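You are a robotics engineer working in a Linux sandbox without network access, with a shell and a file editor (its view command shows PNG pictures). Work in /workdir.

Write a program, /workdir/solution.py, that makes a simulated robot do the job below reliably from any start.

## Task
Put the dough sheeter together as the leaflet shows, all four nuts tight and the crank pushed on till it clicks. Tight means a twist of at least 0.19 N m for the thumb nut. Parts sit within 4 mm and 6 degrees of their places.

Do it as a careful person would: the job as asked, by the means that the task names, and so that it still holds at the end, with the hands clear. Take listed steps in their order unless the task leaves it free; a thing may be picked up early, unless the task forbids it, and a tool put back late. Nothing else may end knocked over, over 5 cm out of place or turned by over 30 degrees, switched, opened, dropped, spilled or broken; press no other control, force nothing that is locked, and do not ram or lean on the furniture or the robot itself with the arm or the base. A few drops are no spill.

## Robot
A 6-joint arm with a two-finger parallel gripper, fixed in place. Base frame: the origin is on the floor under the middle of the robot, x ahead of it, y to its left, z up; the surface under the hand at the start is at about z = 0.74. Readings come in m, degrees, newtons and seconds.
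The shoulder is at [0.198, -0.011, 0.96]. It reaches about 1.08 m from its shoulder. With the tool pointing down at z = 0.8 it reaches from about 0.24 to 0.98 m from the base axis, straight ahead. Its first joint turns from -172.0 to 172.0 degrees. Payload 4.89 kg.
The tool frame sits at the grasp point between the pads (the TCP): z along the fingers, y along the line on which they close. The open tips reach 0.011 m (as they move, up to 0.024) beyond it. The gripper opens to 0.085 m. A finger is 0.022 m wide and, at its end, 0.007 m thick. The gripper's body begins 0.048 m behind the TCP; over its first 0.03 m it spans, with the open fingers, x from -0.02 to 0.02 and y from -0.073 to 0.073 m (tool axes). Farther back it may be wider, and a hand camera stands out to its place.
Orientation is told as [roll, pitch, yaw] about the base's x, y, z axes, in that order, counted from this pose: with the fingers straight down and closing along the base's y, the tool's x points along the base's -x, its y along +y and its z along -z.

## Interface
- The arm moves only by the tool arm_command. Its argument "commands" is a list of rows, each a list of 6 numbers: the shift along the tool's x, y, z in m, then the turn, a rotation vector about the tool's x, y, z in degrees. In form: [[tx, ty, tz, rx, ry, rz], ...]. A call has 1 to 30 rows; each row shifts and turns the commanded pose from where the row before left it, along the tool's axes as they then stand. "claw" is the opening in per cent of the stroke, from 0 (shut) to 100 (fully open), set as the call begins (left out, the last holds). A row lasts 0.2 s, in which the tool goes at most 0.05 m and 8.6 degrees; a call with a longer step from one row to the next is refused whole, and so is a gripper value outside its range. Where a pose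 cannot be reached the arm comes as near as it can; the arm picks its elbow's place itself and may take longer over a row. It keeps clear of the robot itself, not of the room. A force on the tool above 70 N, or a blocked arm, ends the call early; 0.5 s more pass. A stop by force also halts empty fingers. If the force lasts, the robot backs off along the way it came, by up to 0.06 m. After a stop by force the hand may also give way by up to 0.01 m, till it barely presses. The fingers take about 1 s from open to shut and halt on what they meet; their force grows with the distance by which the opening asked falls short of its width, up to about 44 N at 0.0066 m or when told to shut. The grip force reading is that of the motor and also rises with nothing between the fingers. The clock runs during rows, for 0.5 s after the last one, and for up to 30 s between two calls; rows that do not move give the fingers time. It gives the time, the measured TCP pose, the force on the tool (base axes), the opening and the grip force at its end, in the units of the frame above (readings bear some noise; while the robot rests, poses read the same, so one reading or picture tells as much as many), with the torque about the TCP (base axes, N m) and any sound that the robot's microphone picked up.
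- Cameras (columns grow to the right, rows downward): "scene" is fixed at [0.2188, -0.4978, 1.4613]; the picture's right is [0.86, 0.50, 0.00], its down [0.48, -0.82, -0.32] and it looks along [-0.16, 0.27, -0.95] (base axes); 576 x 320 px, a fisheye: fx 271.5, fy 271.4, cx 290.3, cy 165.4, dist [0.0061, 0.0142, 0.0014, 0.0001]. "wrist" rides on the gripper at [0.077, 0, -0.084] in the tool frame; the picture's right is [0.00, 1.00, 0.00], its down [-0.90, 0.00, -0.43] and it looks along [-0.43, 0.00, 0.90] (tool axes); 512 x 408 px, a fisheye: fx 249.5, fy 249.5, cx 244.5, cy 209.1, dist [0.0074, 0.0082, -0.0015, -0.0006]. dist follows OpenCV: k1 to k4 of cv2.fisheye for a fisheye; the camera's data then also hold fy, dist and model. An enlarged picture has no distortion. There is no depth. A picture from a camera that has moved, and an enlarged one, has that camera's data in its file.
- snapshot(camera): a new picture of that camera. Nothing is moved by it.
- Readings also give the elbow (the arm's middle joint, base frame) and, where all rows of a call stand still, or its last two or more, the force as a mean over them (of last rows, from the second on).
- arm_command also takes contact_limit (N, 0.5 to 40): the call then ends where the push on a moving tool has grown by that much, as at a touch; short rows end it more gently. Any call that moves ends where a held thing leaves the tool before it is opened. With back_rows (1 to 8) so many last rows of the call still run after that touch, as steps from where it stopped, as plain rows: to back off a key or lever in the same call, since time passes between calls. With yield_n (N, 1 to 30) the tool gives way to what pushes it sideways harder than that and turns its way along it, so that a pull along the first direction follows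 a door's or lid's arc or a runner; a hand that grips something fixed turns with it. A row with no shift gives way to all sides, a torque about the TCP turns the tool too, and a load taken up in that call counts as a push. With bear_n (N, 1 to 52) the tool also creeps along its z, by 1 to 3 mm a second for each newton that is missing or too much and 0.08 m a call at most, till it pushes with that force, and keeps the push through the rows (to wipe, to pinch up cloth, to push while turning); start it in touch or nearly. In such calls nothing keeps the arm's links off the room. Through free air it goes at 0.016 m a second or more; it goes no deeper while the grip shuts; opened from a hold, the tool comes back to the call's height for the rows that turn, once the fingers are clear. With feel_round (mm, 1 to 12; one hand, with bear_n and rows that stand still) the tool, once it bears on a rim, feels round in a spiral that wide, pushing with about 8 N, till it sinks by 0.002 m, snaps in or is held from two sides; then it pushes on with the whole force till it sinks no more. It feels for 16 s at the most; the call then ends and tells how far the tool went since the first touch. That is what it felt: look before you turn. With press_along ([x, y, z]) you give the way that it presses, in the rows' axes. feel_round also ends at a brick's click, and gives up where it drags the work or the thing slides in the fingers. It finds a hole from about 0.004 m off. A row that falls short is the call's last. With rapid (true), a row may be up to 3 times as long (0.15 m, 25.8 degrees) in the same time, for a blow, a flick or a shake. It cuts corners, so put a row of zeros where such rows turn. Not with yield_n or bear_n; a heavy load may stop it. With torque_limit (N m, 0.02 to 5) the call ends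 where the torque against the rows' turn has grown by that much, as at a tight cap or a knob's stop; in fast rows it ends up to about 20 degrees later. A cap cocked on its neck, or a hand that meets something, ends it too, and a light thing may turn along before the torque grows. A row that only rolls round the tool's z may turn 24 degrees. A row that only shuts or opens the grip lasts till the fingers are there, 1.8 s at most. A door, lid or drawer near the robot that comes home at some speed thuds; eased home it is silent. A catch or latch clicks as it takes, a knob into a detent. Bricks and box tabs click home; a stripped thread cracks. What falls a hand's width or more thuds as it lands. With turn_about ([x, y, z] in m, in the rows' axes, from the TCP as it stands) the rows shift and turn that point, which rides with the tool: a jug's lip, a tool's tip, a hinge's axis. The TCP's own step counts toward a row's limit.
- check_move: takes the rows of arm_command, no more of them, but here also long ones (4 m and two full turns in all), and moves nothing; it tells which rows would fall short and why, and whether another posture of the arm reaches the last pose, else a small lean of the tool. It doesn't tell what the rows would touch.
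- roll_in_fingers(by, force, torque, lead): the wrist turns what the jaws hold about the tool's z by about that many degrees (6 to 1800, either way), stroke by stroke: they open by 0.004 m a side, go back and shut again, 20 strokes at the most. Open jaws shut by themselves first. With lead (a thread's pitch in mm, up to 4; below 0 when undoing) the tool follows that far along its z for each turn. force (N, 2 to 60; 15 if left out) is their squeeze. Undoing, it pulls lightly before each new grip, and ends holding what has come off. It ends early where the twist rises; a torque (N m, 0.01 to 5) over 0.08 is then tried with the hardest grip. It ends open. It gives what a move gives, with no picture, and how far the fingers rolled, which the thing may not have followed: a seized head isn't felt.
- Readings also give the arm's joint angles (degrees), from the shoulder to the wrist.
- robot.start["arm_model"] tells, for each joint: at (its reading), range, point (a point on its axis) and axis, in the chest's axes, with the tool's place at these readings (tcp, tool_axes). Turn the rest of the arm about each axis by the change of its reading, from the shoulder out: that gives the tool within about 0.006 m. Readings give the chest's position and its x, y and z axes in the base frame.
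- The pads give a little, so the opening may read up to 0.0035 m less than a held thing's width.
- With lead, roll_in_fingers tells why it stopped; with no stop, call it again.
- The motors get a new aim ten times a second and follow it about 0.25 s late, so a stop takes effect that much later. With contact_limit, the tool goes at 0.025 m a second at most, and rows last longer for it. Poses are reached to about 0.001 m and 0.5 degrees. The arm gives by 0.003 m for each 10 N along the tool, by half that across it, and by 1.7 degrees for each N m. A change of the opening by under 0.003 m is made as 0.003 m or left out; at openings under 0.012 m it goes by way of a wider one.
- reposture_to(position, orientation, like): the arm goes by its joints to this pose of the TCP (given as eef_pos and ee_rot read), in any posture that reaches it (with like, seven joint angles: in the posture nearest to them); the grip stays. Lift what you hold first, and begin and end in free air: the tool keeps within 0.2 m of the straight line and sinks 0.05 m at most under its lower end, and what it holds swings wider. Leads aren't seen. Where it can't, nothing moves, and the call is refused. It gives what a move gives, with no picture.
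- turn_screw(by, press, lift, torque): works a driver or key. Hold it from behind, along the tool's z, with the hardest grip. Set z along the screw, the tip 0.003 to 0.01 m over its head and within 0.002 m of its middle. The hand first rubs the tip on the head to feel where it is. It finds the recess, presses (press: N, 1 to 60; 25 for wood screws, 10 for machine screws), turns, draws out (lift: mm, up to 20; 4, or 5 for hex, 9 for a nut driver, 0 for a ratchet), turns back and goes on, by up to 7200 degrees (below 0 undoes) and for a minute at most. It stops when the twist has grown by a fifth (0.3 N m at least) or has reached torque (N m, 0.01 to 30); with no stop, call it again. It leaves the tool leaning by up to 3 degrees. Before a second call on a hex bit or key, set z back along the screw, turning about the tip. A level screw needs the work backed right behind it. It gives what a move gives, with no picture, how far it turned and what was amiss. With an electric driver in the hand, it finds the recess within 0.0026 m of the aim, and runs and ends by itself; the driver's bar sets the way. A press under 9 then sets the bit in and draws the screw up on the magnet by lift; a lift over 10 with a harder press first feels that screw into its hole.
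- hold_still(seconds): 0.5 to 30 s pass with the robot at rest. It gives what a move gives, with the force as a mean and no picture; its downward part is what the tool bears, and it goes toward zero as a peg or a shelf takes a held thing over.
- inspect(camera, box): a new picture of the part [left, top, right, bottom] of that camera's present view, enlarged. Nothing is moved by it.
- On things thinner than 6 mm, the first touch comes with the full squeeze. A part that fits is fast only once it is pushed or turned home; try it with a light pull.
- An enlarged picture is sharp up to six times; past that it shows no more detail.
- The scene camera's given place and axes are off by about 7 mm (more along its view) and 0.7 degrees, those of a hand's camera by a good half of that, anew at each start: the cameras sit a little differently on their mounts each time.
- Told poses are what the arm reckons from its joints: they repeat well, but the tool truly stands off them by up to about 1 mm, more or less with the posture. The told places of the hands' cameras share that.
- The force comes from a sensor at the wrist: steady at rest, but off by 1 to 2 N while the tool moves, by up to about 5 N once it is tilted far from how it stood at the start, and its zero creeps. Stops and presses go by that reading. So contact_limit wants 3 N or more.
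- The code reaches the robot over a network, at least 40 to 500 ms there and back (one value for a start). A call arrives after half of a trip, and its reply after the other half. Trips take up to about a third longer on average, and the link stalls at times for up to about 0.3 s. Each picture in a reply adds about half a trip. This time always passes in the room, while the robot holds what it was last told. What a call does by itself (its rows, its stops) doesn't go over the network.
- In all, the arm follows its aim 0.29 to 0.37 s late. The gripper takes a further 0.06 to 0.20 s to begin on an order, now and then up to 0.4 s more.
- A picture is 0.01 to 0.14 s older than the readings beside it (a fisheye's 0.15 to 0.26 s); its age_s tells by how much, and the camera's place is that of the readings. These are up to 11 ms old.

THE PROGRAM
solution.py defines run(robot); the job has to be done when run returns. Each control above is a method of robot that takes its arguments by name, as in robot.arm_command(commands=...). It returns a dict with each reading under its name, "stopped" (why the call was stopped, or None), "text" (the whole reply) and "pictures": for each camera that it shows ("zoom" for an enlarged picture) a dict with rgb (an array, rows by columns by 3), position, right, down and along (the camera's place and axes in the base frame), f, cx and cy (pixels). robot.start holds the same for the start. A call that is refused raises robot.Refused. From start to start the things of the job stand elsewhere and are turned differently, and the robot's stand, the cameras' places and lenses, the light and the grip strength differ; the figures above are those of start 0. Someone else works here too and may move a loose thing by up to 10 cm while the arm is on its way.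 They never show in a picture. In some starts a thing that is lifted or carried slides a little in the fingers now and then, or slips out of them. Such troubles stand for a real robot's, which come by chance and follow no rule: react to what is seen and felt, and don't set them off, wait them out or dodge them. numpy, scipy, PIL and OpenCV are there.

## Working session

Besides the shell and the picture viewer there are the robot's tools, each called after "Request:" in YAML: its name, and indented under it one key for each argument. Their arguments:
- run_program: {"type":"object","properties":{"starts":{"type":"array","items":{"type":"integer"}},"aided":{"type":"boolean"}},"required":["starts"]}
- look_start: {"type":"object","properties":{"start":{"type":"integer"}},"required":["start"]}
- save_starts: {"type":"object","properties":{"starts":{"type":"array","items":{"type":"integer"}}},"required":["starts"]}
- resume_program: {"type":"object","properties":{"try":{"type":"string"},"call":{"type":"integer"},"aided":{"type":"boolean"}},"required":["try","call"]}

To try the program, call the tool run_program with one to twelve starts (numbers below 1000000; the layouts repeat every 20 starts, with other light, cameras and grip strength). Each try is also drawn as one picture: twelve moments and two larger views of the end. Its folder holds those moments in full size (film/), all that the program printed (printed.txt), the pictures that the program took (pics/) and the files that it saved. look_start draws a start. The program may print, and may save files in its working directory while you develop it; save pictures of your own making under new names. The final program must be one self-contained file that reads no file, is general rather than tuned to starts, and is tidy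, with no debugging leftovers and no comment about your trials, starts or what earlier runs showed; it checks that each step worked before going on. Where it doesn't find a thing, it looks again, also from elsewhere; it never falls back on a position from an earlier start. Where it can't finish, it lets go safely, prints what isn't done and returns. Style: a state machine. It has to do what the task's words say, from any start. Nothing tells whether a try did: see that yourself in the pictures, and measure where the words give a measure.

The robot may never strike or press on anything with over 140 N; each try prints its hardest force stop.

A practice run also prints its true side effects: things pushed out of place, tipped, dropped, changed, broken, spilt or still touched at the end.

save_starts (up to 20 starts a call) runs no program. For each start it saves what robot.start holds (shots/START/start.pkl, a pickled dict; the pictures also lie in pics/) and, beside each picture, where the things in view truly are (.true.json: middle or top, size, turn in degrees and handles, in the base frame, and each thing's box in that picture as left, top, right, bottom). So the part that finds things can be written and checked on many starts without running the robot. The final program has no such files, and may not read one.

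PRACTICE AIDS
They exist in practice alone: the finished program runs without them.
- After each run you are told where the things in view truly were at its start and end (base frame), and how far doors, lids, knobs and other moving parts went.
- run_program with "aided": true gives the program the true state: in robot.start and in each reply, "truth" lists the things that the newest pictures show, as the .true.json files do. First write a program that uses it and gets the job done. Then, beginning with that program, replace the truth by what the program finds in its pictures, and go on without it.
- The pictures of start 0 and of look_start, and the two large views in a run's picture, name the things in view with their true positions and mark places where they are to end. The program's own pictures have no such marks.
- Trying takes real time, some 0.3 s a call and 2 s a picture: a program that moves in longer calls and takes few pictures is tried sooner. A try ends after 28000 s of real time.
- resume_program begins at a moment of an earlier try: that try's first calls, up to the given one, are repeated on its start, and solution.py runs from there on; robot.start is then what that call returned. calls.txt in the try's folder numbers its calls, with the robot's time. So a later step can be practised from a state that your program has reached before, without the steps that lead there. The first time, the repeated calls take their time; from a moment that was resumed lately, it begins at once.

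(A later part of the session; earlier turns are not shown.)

View /workdir/pics/wr0.png

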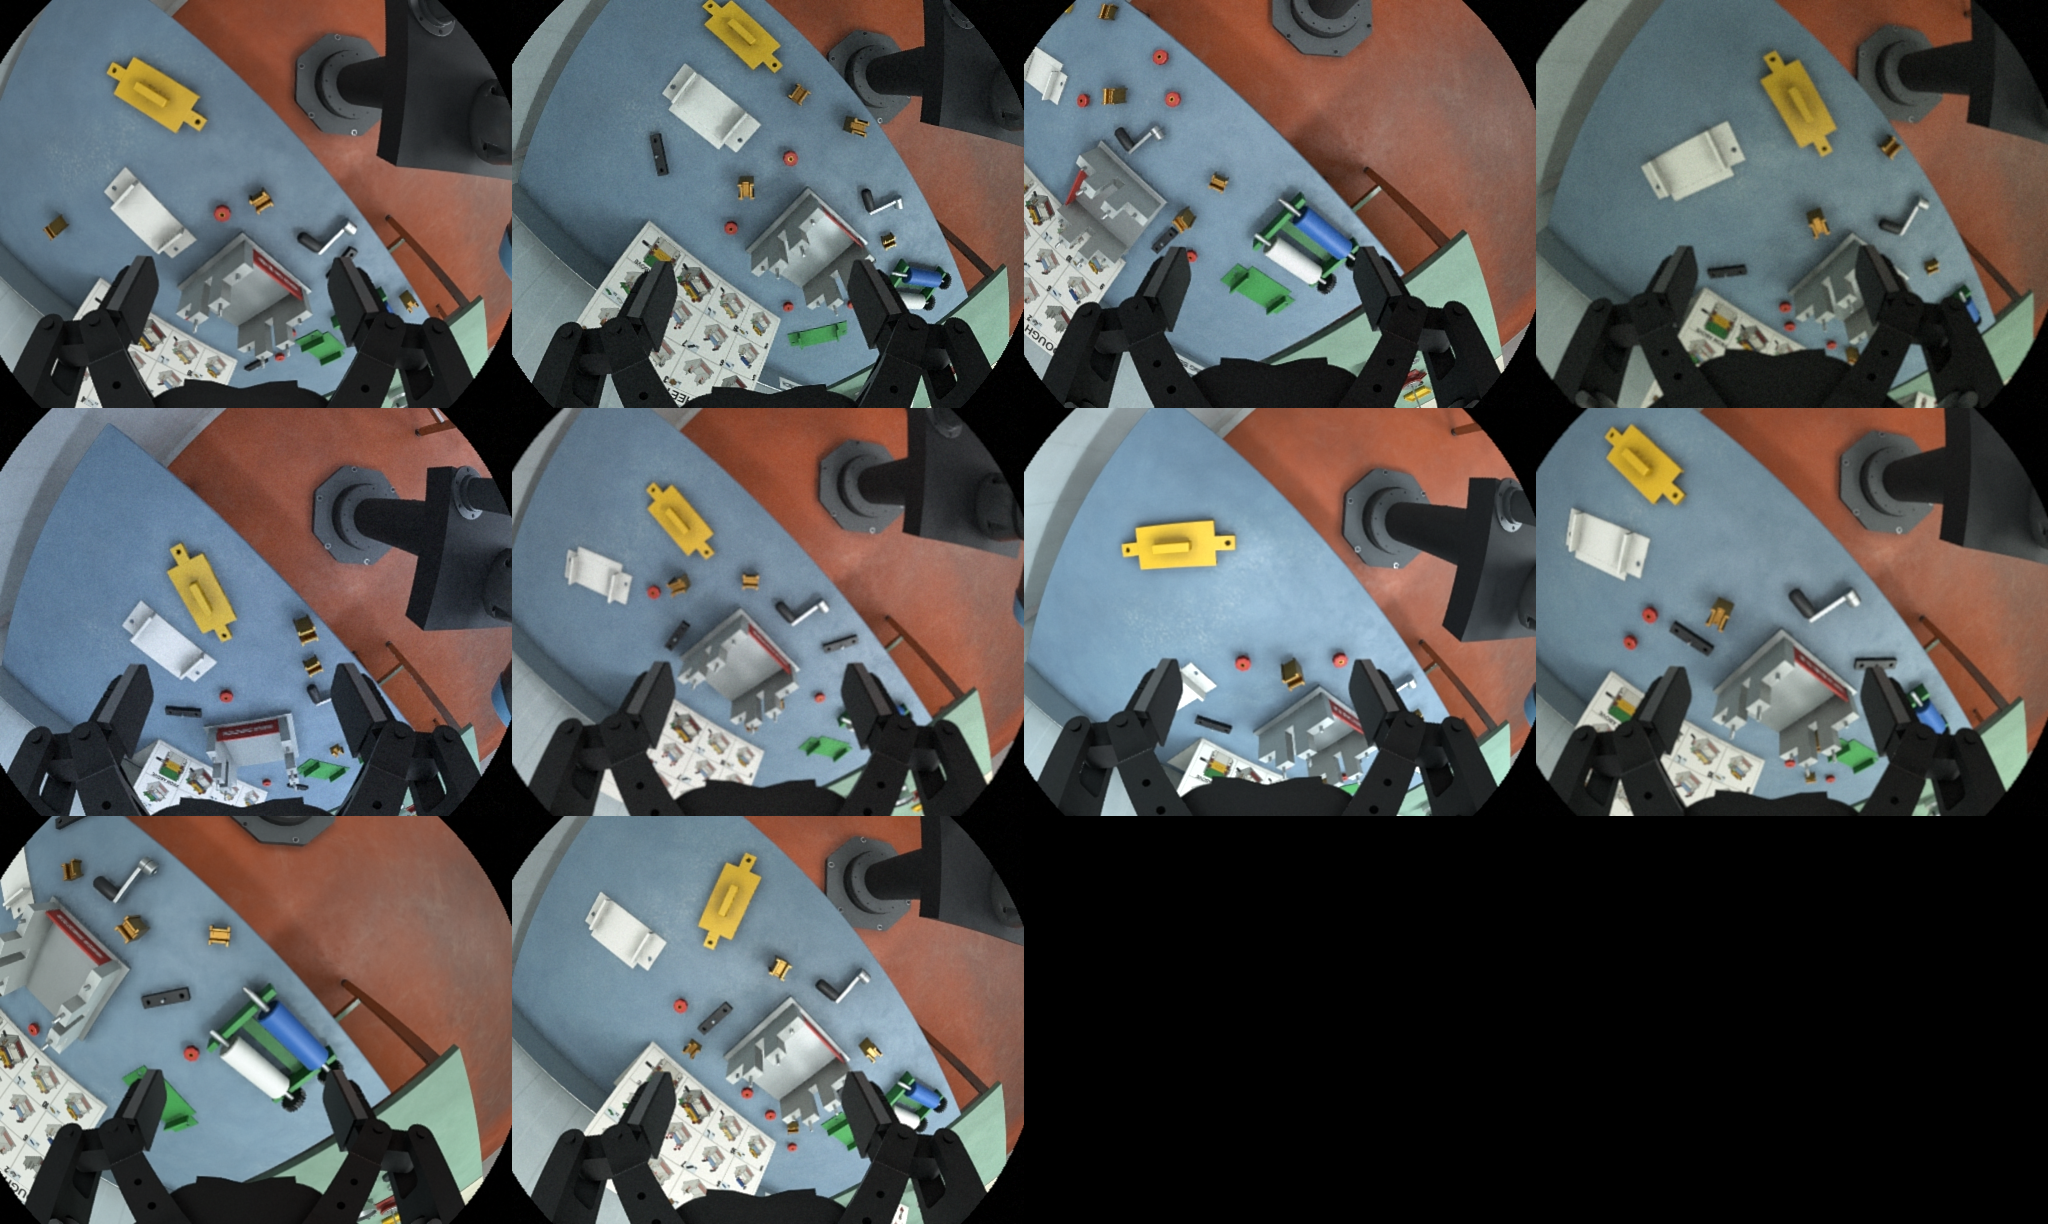

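View /workdir/pics/sc.png

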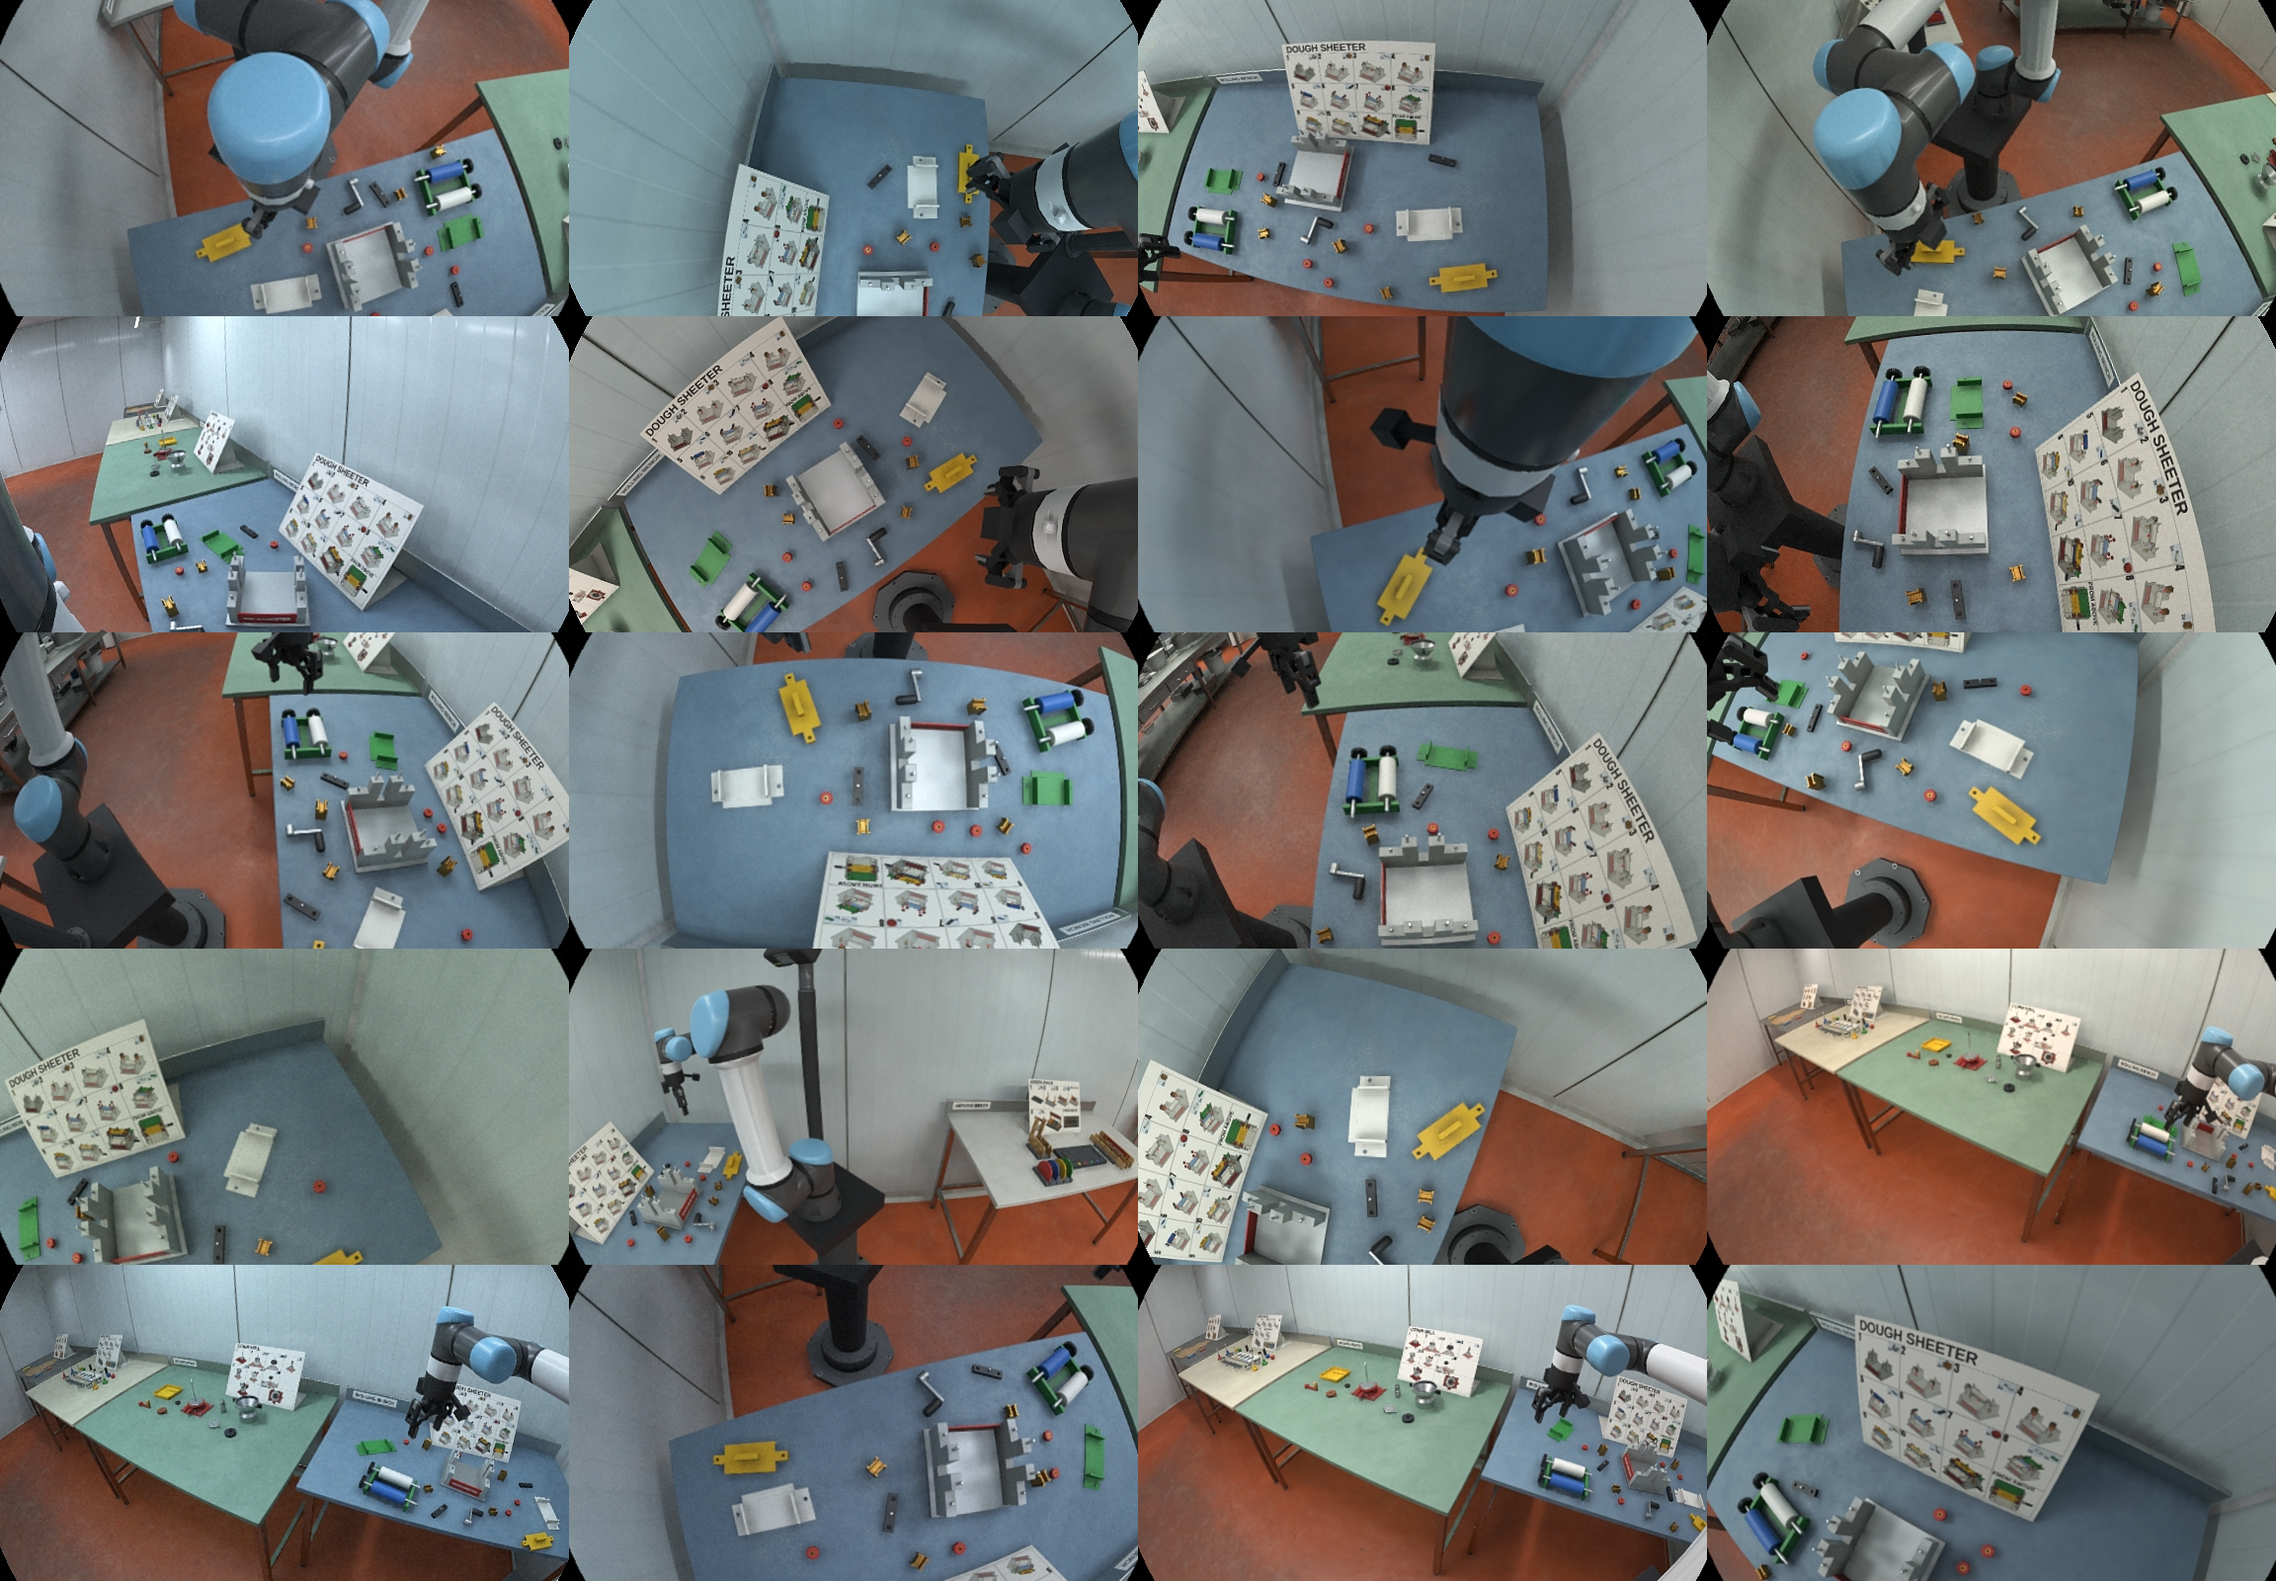

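```bash
cd /workdir && mkdir -p dev && cat > dev/base.py <<'EOF'
import math, pickle, json
import numpy as np, cv2
from scipy.spatial.transform import Rotation as Rot
R0 = np.diag([-1.0, 1.0, -1.0])
def rpy_to_R(rpy): return Rot.from_euler('xyz', rpy, degrees=True).as_matrix() @ R0
def R_to_rpy(R): return Rot.from_matrix(R @ R0.T).as_euler('xyz', degrees=True)
def Rz(a): return Rot.from_euler('z', a, degrees=True).as_matrix()
def Ry(a): return Rot.from_euler('y', a, degrees=True).as_matrix()
def Rx(a): return Rot.from_euler('x', a, degrees=True).as_matrix()
def down(yaw, pitch=0): return Rz(yaw) @ Ry(pitch) @ R0
class A:
    def __init__(s, robot):
        s.r = robot; s.n=0; s.upd(robot.start); s.truth=robot.start.get('truth')
    def upd(s, d):
        s.d = d; s.p = np.array(d['eef_pos']); s.R = rpy_to_R(d['ee_rot']); return d
    def rows(s, p, R, step=0.04, ang=8.0):
        rv = Rot.from_matrix(s.R.T @ R).as_rotvec(degrees=True)
        n = max(1, math.ceil(np.linalg.norm(p - s.p) / step), math.ceil(np.linalg.norm(rv) / ang))
        out = []; Rc = s.R.copy()
        for i in range(n):
            out.append([*map(float, Rc.T @ (p - s.p) / n), *map(float, rv / n)])
            Rc = Rc @ Rot.from_rotvec(rv / n, degrees=True).as_matrix()
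        return out
    def go(s, p, R=None, step=0.04, **kw):
        p = np.array(p, float); R = s.R if R is None else R
        rows = s.rows(p, R, step)
        for i in range(0, len(rows), 30):
            d = s.upd(s.r.arm_command(commands=rows[i:i+30], **kw))
            if d['stopped']: print('STOP', d['stopped']); break
        print('go', p.round(4), '->', s.p, d['ee_rot'], 'F', d['wrist_force'], 'q', d['joint angles'], 'w', d['width'], list(d.get('pictures', {})))
        return d
    def save(s, pic, name):
        pickle.dump(dict(pic, p=s.p, R=s.R), open(name + '.pkl', 'wb'))
        cv2.imwrite(name + '.png', pic['rgb'][..., ::-1])
    def snap(s, name, cam='wrist'):
        d = s.r.snapshot(camera=cam); s.save(d['pictures'][cam], name); return d
    def zoom(s, name, box, cam='wrist'):
        d = s.r.inspect(camera=cam, box=[int(b) for b in box]); s.save(d['pictures']['zoom'], name); return d
EOF
cat dev/base.py > solution.py; cat >> solution.py <<'EOF'
def run(robot):
    a=A(robot)
    print(json.dumps(robot.start.get('truth'),indent=0)[:300])
    d=a.zoom('leaf_all',[140,40,410,260],'scene')
    print(d['text']); print({k:(v if k!='rgb' else v.shape) for k,v in d['pictures']['zoom'].items()})
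    d=a.go([0.45,-0.45,1.10],down(-45,-30))
    print(d['text'], d.keys())
    d=a.snap('w0'); print(d['text'])
    d=a.go([0.55,-0.55,1.10],down(-45,-15))
    a.snap('w1')
EOF
```

```text
(no output)
```

Request:
run_program:
  starts: [19]
  aided: true

```text
start 19: the program ran to its end; ended at 4 s after 5 calls; force stops 0; side effects: none; picture: runs/003_start19/film.png
truly, at the start (base frame, m): sheeter frame middle [0.434, -0.428, 0.811], turned -133.0 degrees; short bearing block middle [0.449, -0.08, 0.752], turned 29.0 degrees; tall bearing block middle [0.392, -0.191, 0.763], turned -150.0 degrees; clamp bar middle [0.632, -0.248, 0.751], turned -30.0 degrees; short bearing block middle [0.303, -0.554, 0.752], turned 4.0 degrees; tall bearing block middle [0.051, -0.491, 0.763], turned 50.0 degrees; clamp bar middle [0.248, -0.411, 0.751], turned 114.0 degrees; white roller middle [0.601, -0.178, 0.771], turned -50.0 degrees; blue roller middle [0.542, -0.117, 0.771], turned -50.0 degrees; green dough table middle [0.804, -0.242, 0.753], turned -108.0 degrees; white dough table middle [0.171, -0.619, 0.753], turned 57.0 degrees; finger guard middle [0.088, -0.541, 0.756], turned -135.0 degrees; thumb nut middle [0.377, -0.582, 0.749], turned 118.0 degrees; thumb nut middle [0.493, -0.569, 0.749], turned -123.0 degrees; thumb nut middle [0.396, -0.638, 0.749], turned -161.0 degrees; thumb nut middle [0.145, -0.399, 0.749], turned -121.0 degrees
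truly, at the end (base frame, m): sheeter frame middle [0.434, -0.428, 0.811], turned -133.0 degrees; short bearing block middle [0.449, -0.08, 0.752], turned 29.0 degrees; tall bearing block middle [0.392, -0.191, 0.763], turned -150.0 degrees; clamp bar middle [0.632, -0.248, 0.751], turned -30.0 degrees; short bearing block middle [0.303, -0.554, 0.752], turned 4.0 degrees; tall bearing block middle [0.051, -0.491, 0.763], turned 50.0 degrees; clamp bar middle [0.248, -0.411, 0.751], turned 114.0 degrees; white roller middle [0.601, -0.178, 0.771], turned -50.0 degrees; blue roller middle [0.542, -0.117, 0.771], turned -50.0 degrees; green dough table middle [0.804, -0.242, 0.753], turned -108.0 degrees; white dough table middle [0.171, -0.619, 0.753], turned 57.0 degrees; finger guard middle [0.088, -0.541, 0.756], turned -135.0 degrees; thumb nut middle [0.377, -0.582, 0.749], turned 118.0 degrees; thumb nut middle [0.493, -0.569, 0.749], turned -123.0 degrees; thumb nut middle [0.396, -0.638, 0.749], turned -161.0 degrees; thumb nut middle [0.145, -0.399, 0.749], turned -121.0 degrees
[
{
"name": "sheeter frame",
"centre": [
0.434,
-0.428,
0.811
],
"size": [
0.2,
0.188,
0.142
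],
"yaw": -133.0,
"tilt": 0,
"foot_top_z": [
0.74,
0.882
]
},
{
"name": "short bearing block",
"centre": [
0.449,
-0.08,
0.752
],
"size": [
0.028,
0.028,
0.024
],
"yaw": 29.0,
"tilt": 0,
"foot_top_z": [
0.74
1.80 times; it has an f, cx and cy of its own
{'position': array([ 0.4031, -0.651 ,  1.3016]), 'right': array([-0.3079, -0.9514,  0.    ]), 'down': array([-0.8688,  0.2811, -0.4075]), 'along': array([ 0.3877, -0.1255, -0.9132]), 'f': 489.3, 'cx': 326.7, 'cy': 325.0, 'age_s': 0.258, 'rgb': (576, 576, 3)}
go [ 0.45 -0.45  1.1 ] -> [ 0.4502 -0.4494  1.1004] [0.1, -30.2, -44.9] F [0.8, -0.6, -1.1] q [-66.6, -0.7, 0.0, 109.0, 136.6, 79.2, -19.0] w 0.0851 []
time_s: 2.4
eef_pos: [0.4502, -0.4494, 1.1004]
ee_rot: [0.1, -30.2, -44.9]
wrist_force: [0.8, -0.6, -1.1]
moment: [0.0, 0.01, 0.0]
width: 0.0851
grasp_force: 0.1
joint angles: [-66.6, -0.7, 0.0, 109.0, 136.6, 79.2, -19.0]
elbow: [0.0638, 0.0081, 1.3851]
joints allow a turn about the tool's z of: [190.0, -150.0]
chest position: [0.0002, -0.0001, 0.9599]
chest axes: [[1.0, 0.0001, 0.0], [-0.0001, 1.0, 0.0], [0.0, 0.0, 1.0]] dict_keys(['stopped', 'text', 'time_s', 'eef_pos', 'ee_rot', 'wrist_force', 'moment', 'width', 'grasp_force', 'joint angles', 'elbow', "joints allow a turn about the tool's z of", 'chest position', 'chest axes', 'truth', 'pictures'])
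taken
go [ 0.55 -0.55  1.1 ] -> [ 0.5496 -0.55    1.0987] [-0.1, -14.7, -45.1] F [0.2, -0.2, -0.9] q [-60.0, 24.3, 0.0, 71.4, 110.0, 86.4, -14.4] w 0.0851 []
```

```bash
cd /workdir && ls -R runs/003_start19; cat runs/003_start19/calls.txt
```

```text
runs/003_start19:
calls.txt
film
film.png
leaf_all.pkl
leaf_all.png
pics
printed.txt
solution.py
w0.pkl
w0.png
w1.pkl
w1.png

runs/003_start19/film:
00_0s.png
01_0s.png
02_0s.png
03_0s.png
04_0s.png
05_0s.png
06_4s.png
07_4s.png
08_4s.png
09_4s.png
10_4s.png
11_4s.png

runs/003_start19/pics:
000_scene.json
000_scene.png
000_wrist.json
000_wrist.png
001_zoom.json
001_zoom.png
003_wrist.json
003_wrist.png
005_wrist.json
005_wrist.png
1 0.0 s inspect
2 2.4 s arm_command
3 2.4 s snapshot
4 4.0 s arm_command
5 4.0 s snapshot
```

View /workdir/runs/003_start19/film.png

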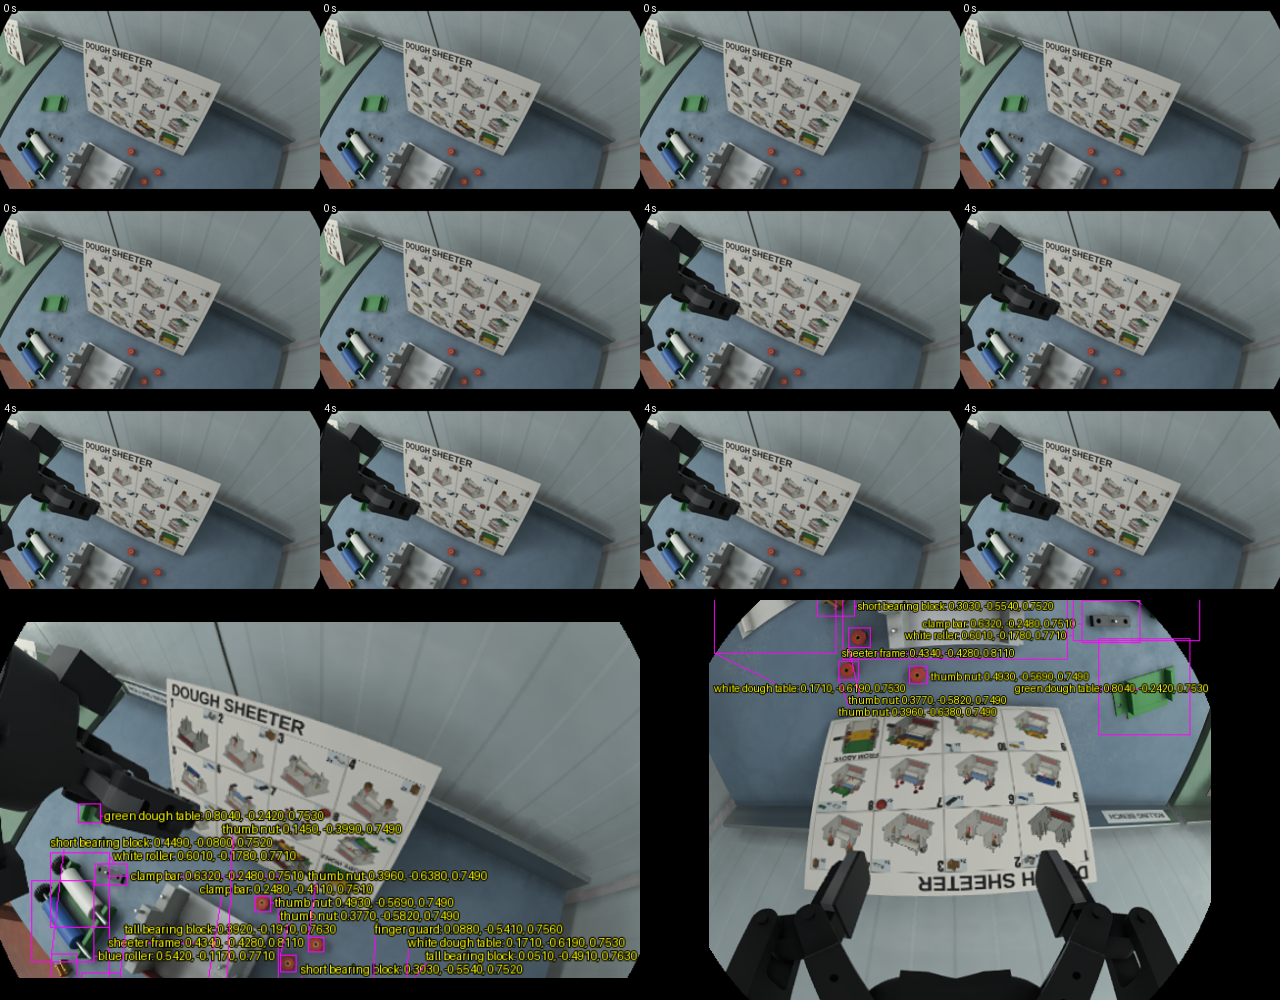

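```bash
cd /workdir && cat dev/base.py > solution.py; cat >> solution.py <<'EOF'
def run(robot):
    a=A(robot)
    d=a.go([0.45,-0.45,1.10],down(-45,-30))
    d=a.go([0.55,-0.55,1.10],down(-45,-15))
    a.snap('w1')
    rows=[(108,162,[112,178,242,305,368]),(160,212,[105,176,243,310,378]),(208,272,[98,172,244,316,390])]
    for i,(t,b,xs) in enumerate(rows):
        for j in range(4):
            cx=(xs[j]+xs[j+1])/2; cy=(t+b)/2
            a.zoom(f'p{i}{j}',[cx-44,cy-35,cx+44,cy+35])
EOF
```

```text
(no output)
```

Request:
run_program:
  starts: [19]

```text
start 19: the program ran to its end; ended at 5 s after 15 calls; force stops 0; side effects: none; picture: runs/004_start19/film.png
truly, at the start (base frame, m): sheeter frame middle [0.434, -0.428, 0.811], turned -133.0 degrees; short bearing block middle [0.449, -0.08, 0.752], turned 29.0 degrees; tall bearing block middle [0.392, -0.191, 0.763], turned -150.0 degrees; clamp bar middle [0.632, -0.248, 0.751], turned -30.0 degrees; short bearing block middle [0.303, -0.554, 0.752], turned 4.0 degrees; tall bearing block middle [0.051, -0.491, 0.763], turned 50.0 degrees; clamp bar middle [0.248, -0.411, 0.751], turned 114.0 degrees; white roller middle [0.601, -0.178, 0.771], turned -50.0 degrees; blue roller middle [0.542, -0.117, 0.771], turned -50.0 degrees; green dough table middle [0.804, -0.242, 0.753], turned -108.0 degrees; white dough table middle [0.171, -0.619, 0.753], turned 57.0 degrees; finger guard middle [0.088, -0.541, 0.756], turned -135.0 degrees; thumb nut middle [0.377, -0.582, 0.749], turned 118.0 degrees; thumb nut middle [0.493, -0.569, 0.749], turned -123.0 degrees; thumb nut middle [0.396, -0.638, 0.749], turned -161.0 degrees; thumb nut middle [0.145, -0.399, 0.749], turned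 -121.0 degrees
truly, at the end (base frame, m): sheeter frame middle [0.434, -0.428, 0.811], turned -133.0 degrees; short bearing block middle [0.449, -0.08, 0.752], turned 29.0 degrees; tall bearing block middle [0.392, -0.191, 0.763], turned -150.0 degrees; clamp bar middle [0.632, -0.248, 0.751], turned -30.0 degrees; short bearing block middle [0.303, -0.554, 0.752], turned 4.0 degrees; tall bearing block middle [0.051, -0.491, 0.763], turned 50.0 degrees; clamp bar middle [0.248, -0.411, 0.751], turned 114.0 degrees; white roller middle [0.601, -0.178, 0.771], turned -50.0 degrees; blue roller middle [0.542, -0.117, 0.771], turned -50.0 degrees; green dough table middle [0.804, -0.242, 0.753], turned -108.0 degrees; white dough table middle [0.171, -0.619, 0.753], turned 57.0 degrees; finger guard middle [0.088, -0.541, 0.756], turned -135.0 degrees; thumb nut middle [0.377, -0.582, 0.749], turned 118.0 degrees; thumb nut middle [0.493, -0.569, 0.749], turned -123.0 degrees; thumb nut middle [0.396, -0.638, 0.749], turned -161.0 degrees; thumb nut middle [0.145, -0.399, 0.749], turned -121.0 degrees
go [ 0.45 -0.45  1.1 ] -> [ 0.4502 -0.4494  1.1004] [0.1, -30.2, -44.9] F [0.8, -0.3, -1.3] q [-66.6, -0.7, 0.0, 109.0, 136.6, 79.2, -19.0] w 0.0851 []
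go [ 0.55 -0.55  1.1 ] -> [ 0.5493 -0.5506  1.0993] [-0.1, -14.5, -45.0] F [0.6, -0.1, -0.8] q [-60.1, 24.4, 0.0, 71.2, 109.6, 86.4, -14.6] w 0.0851 []
```

```bash
cd /workdir && python3 -c "
import cv2,numpy as np
d='runs/004_start19/'
for i in range(3):
    ims=[cv2.rotate(cv2.imread(d+f'p{2-i}{3-j}.png'),cv2.ROTATE_180) for j in range(4)]
    print([x.shape for x in ims])
    ims=[cv2.resize(x,(900,int(900*ims[0].shape[0]/ims[0].shape[1])),interpolation=cv2.INTER_CUBIC) for x in ims]
    cv2.imwrite(f'pics/leaf{i}.png',np.vstack([np.hstack(ims[:2]),np.hstack(ims[2:])]))
"
```

```text
[(512, 512, 3), (512, 512, 3), (512, 512, 3), (512, 512, 3)]
[(512, 512, 3), (512, 512, 3), (512, 512, 3), (512, 512, 3)]
[(512, 512, 3), (512, 512, 3), (512, 512, 3), (512, 512, 3)]
```

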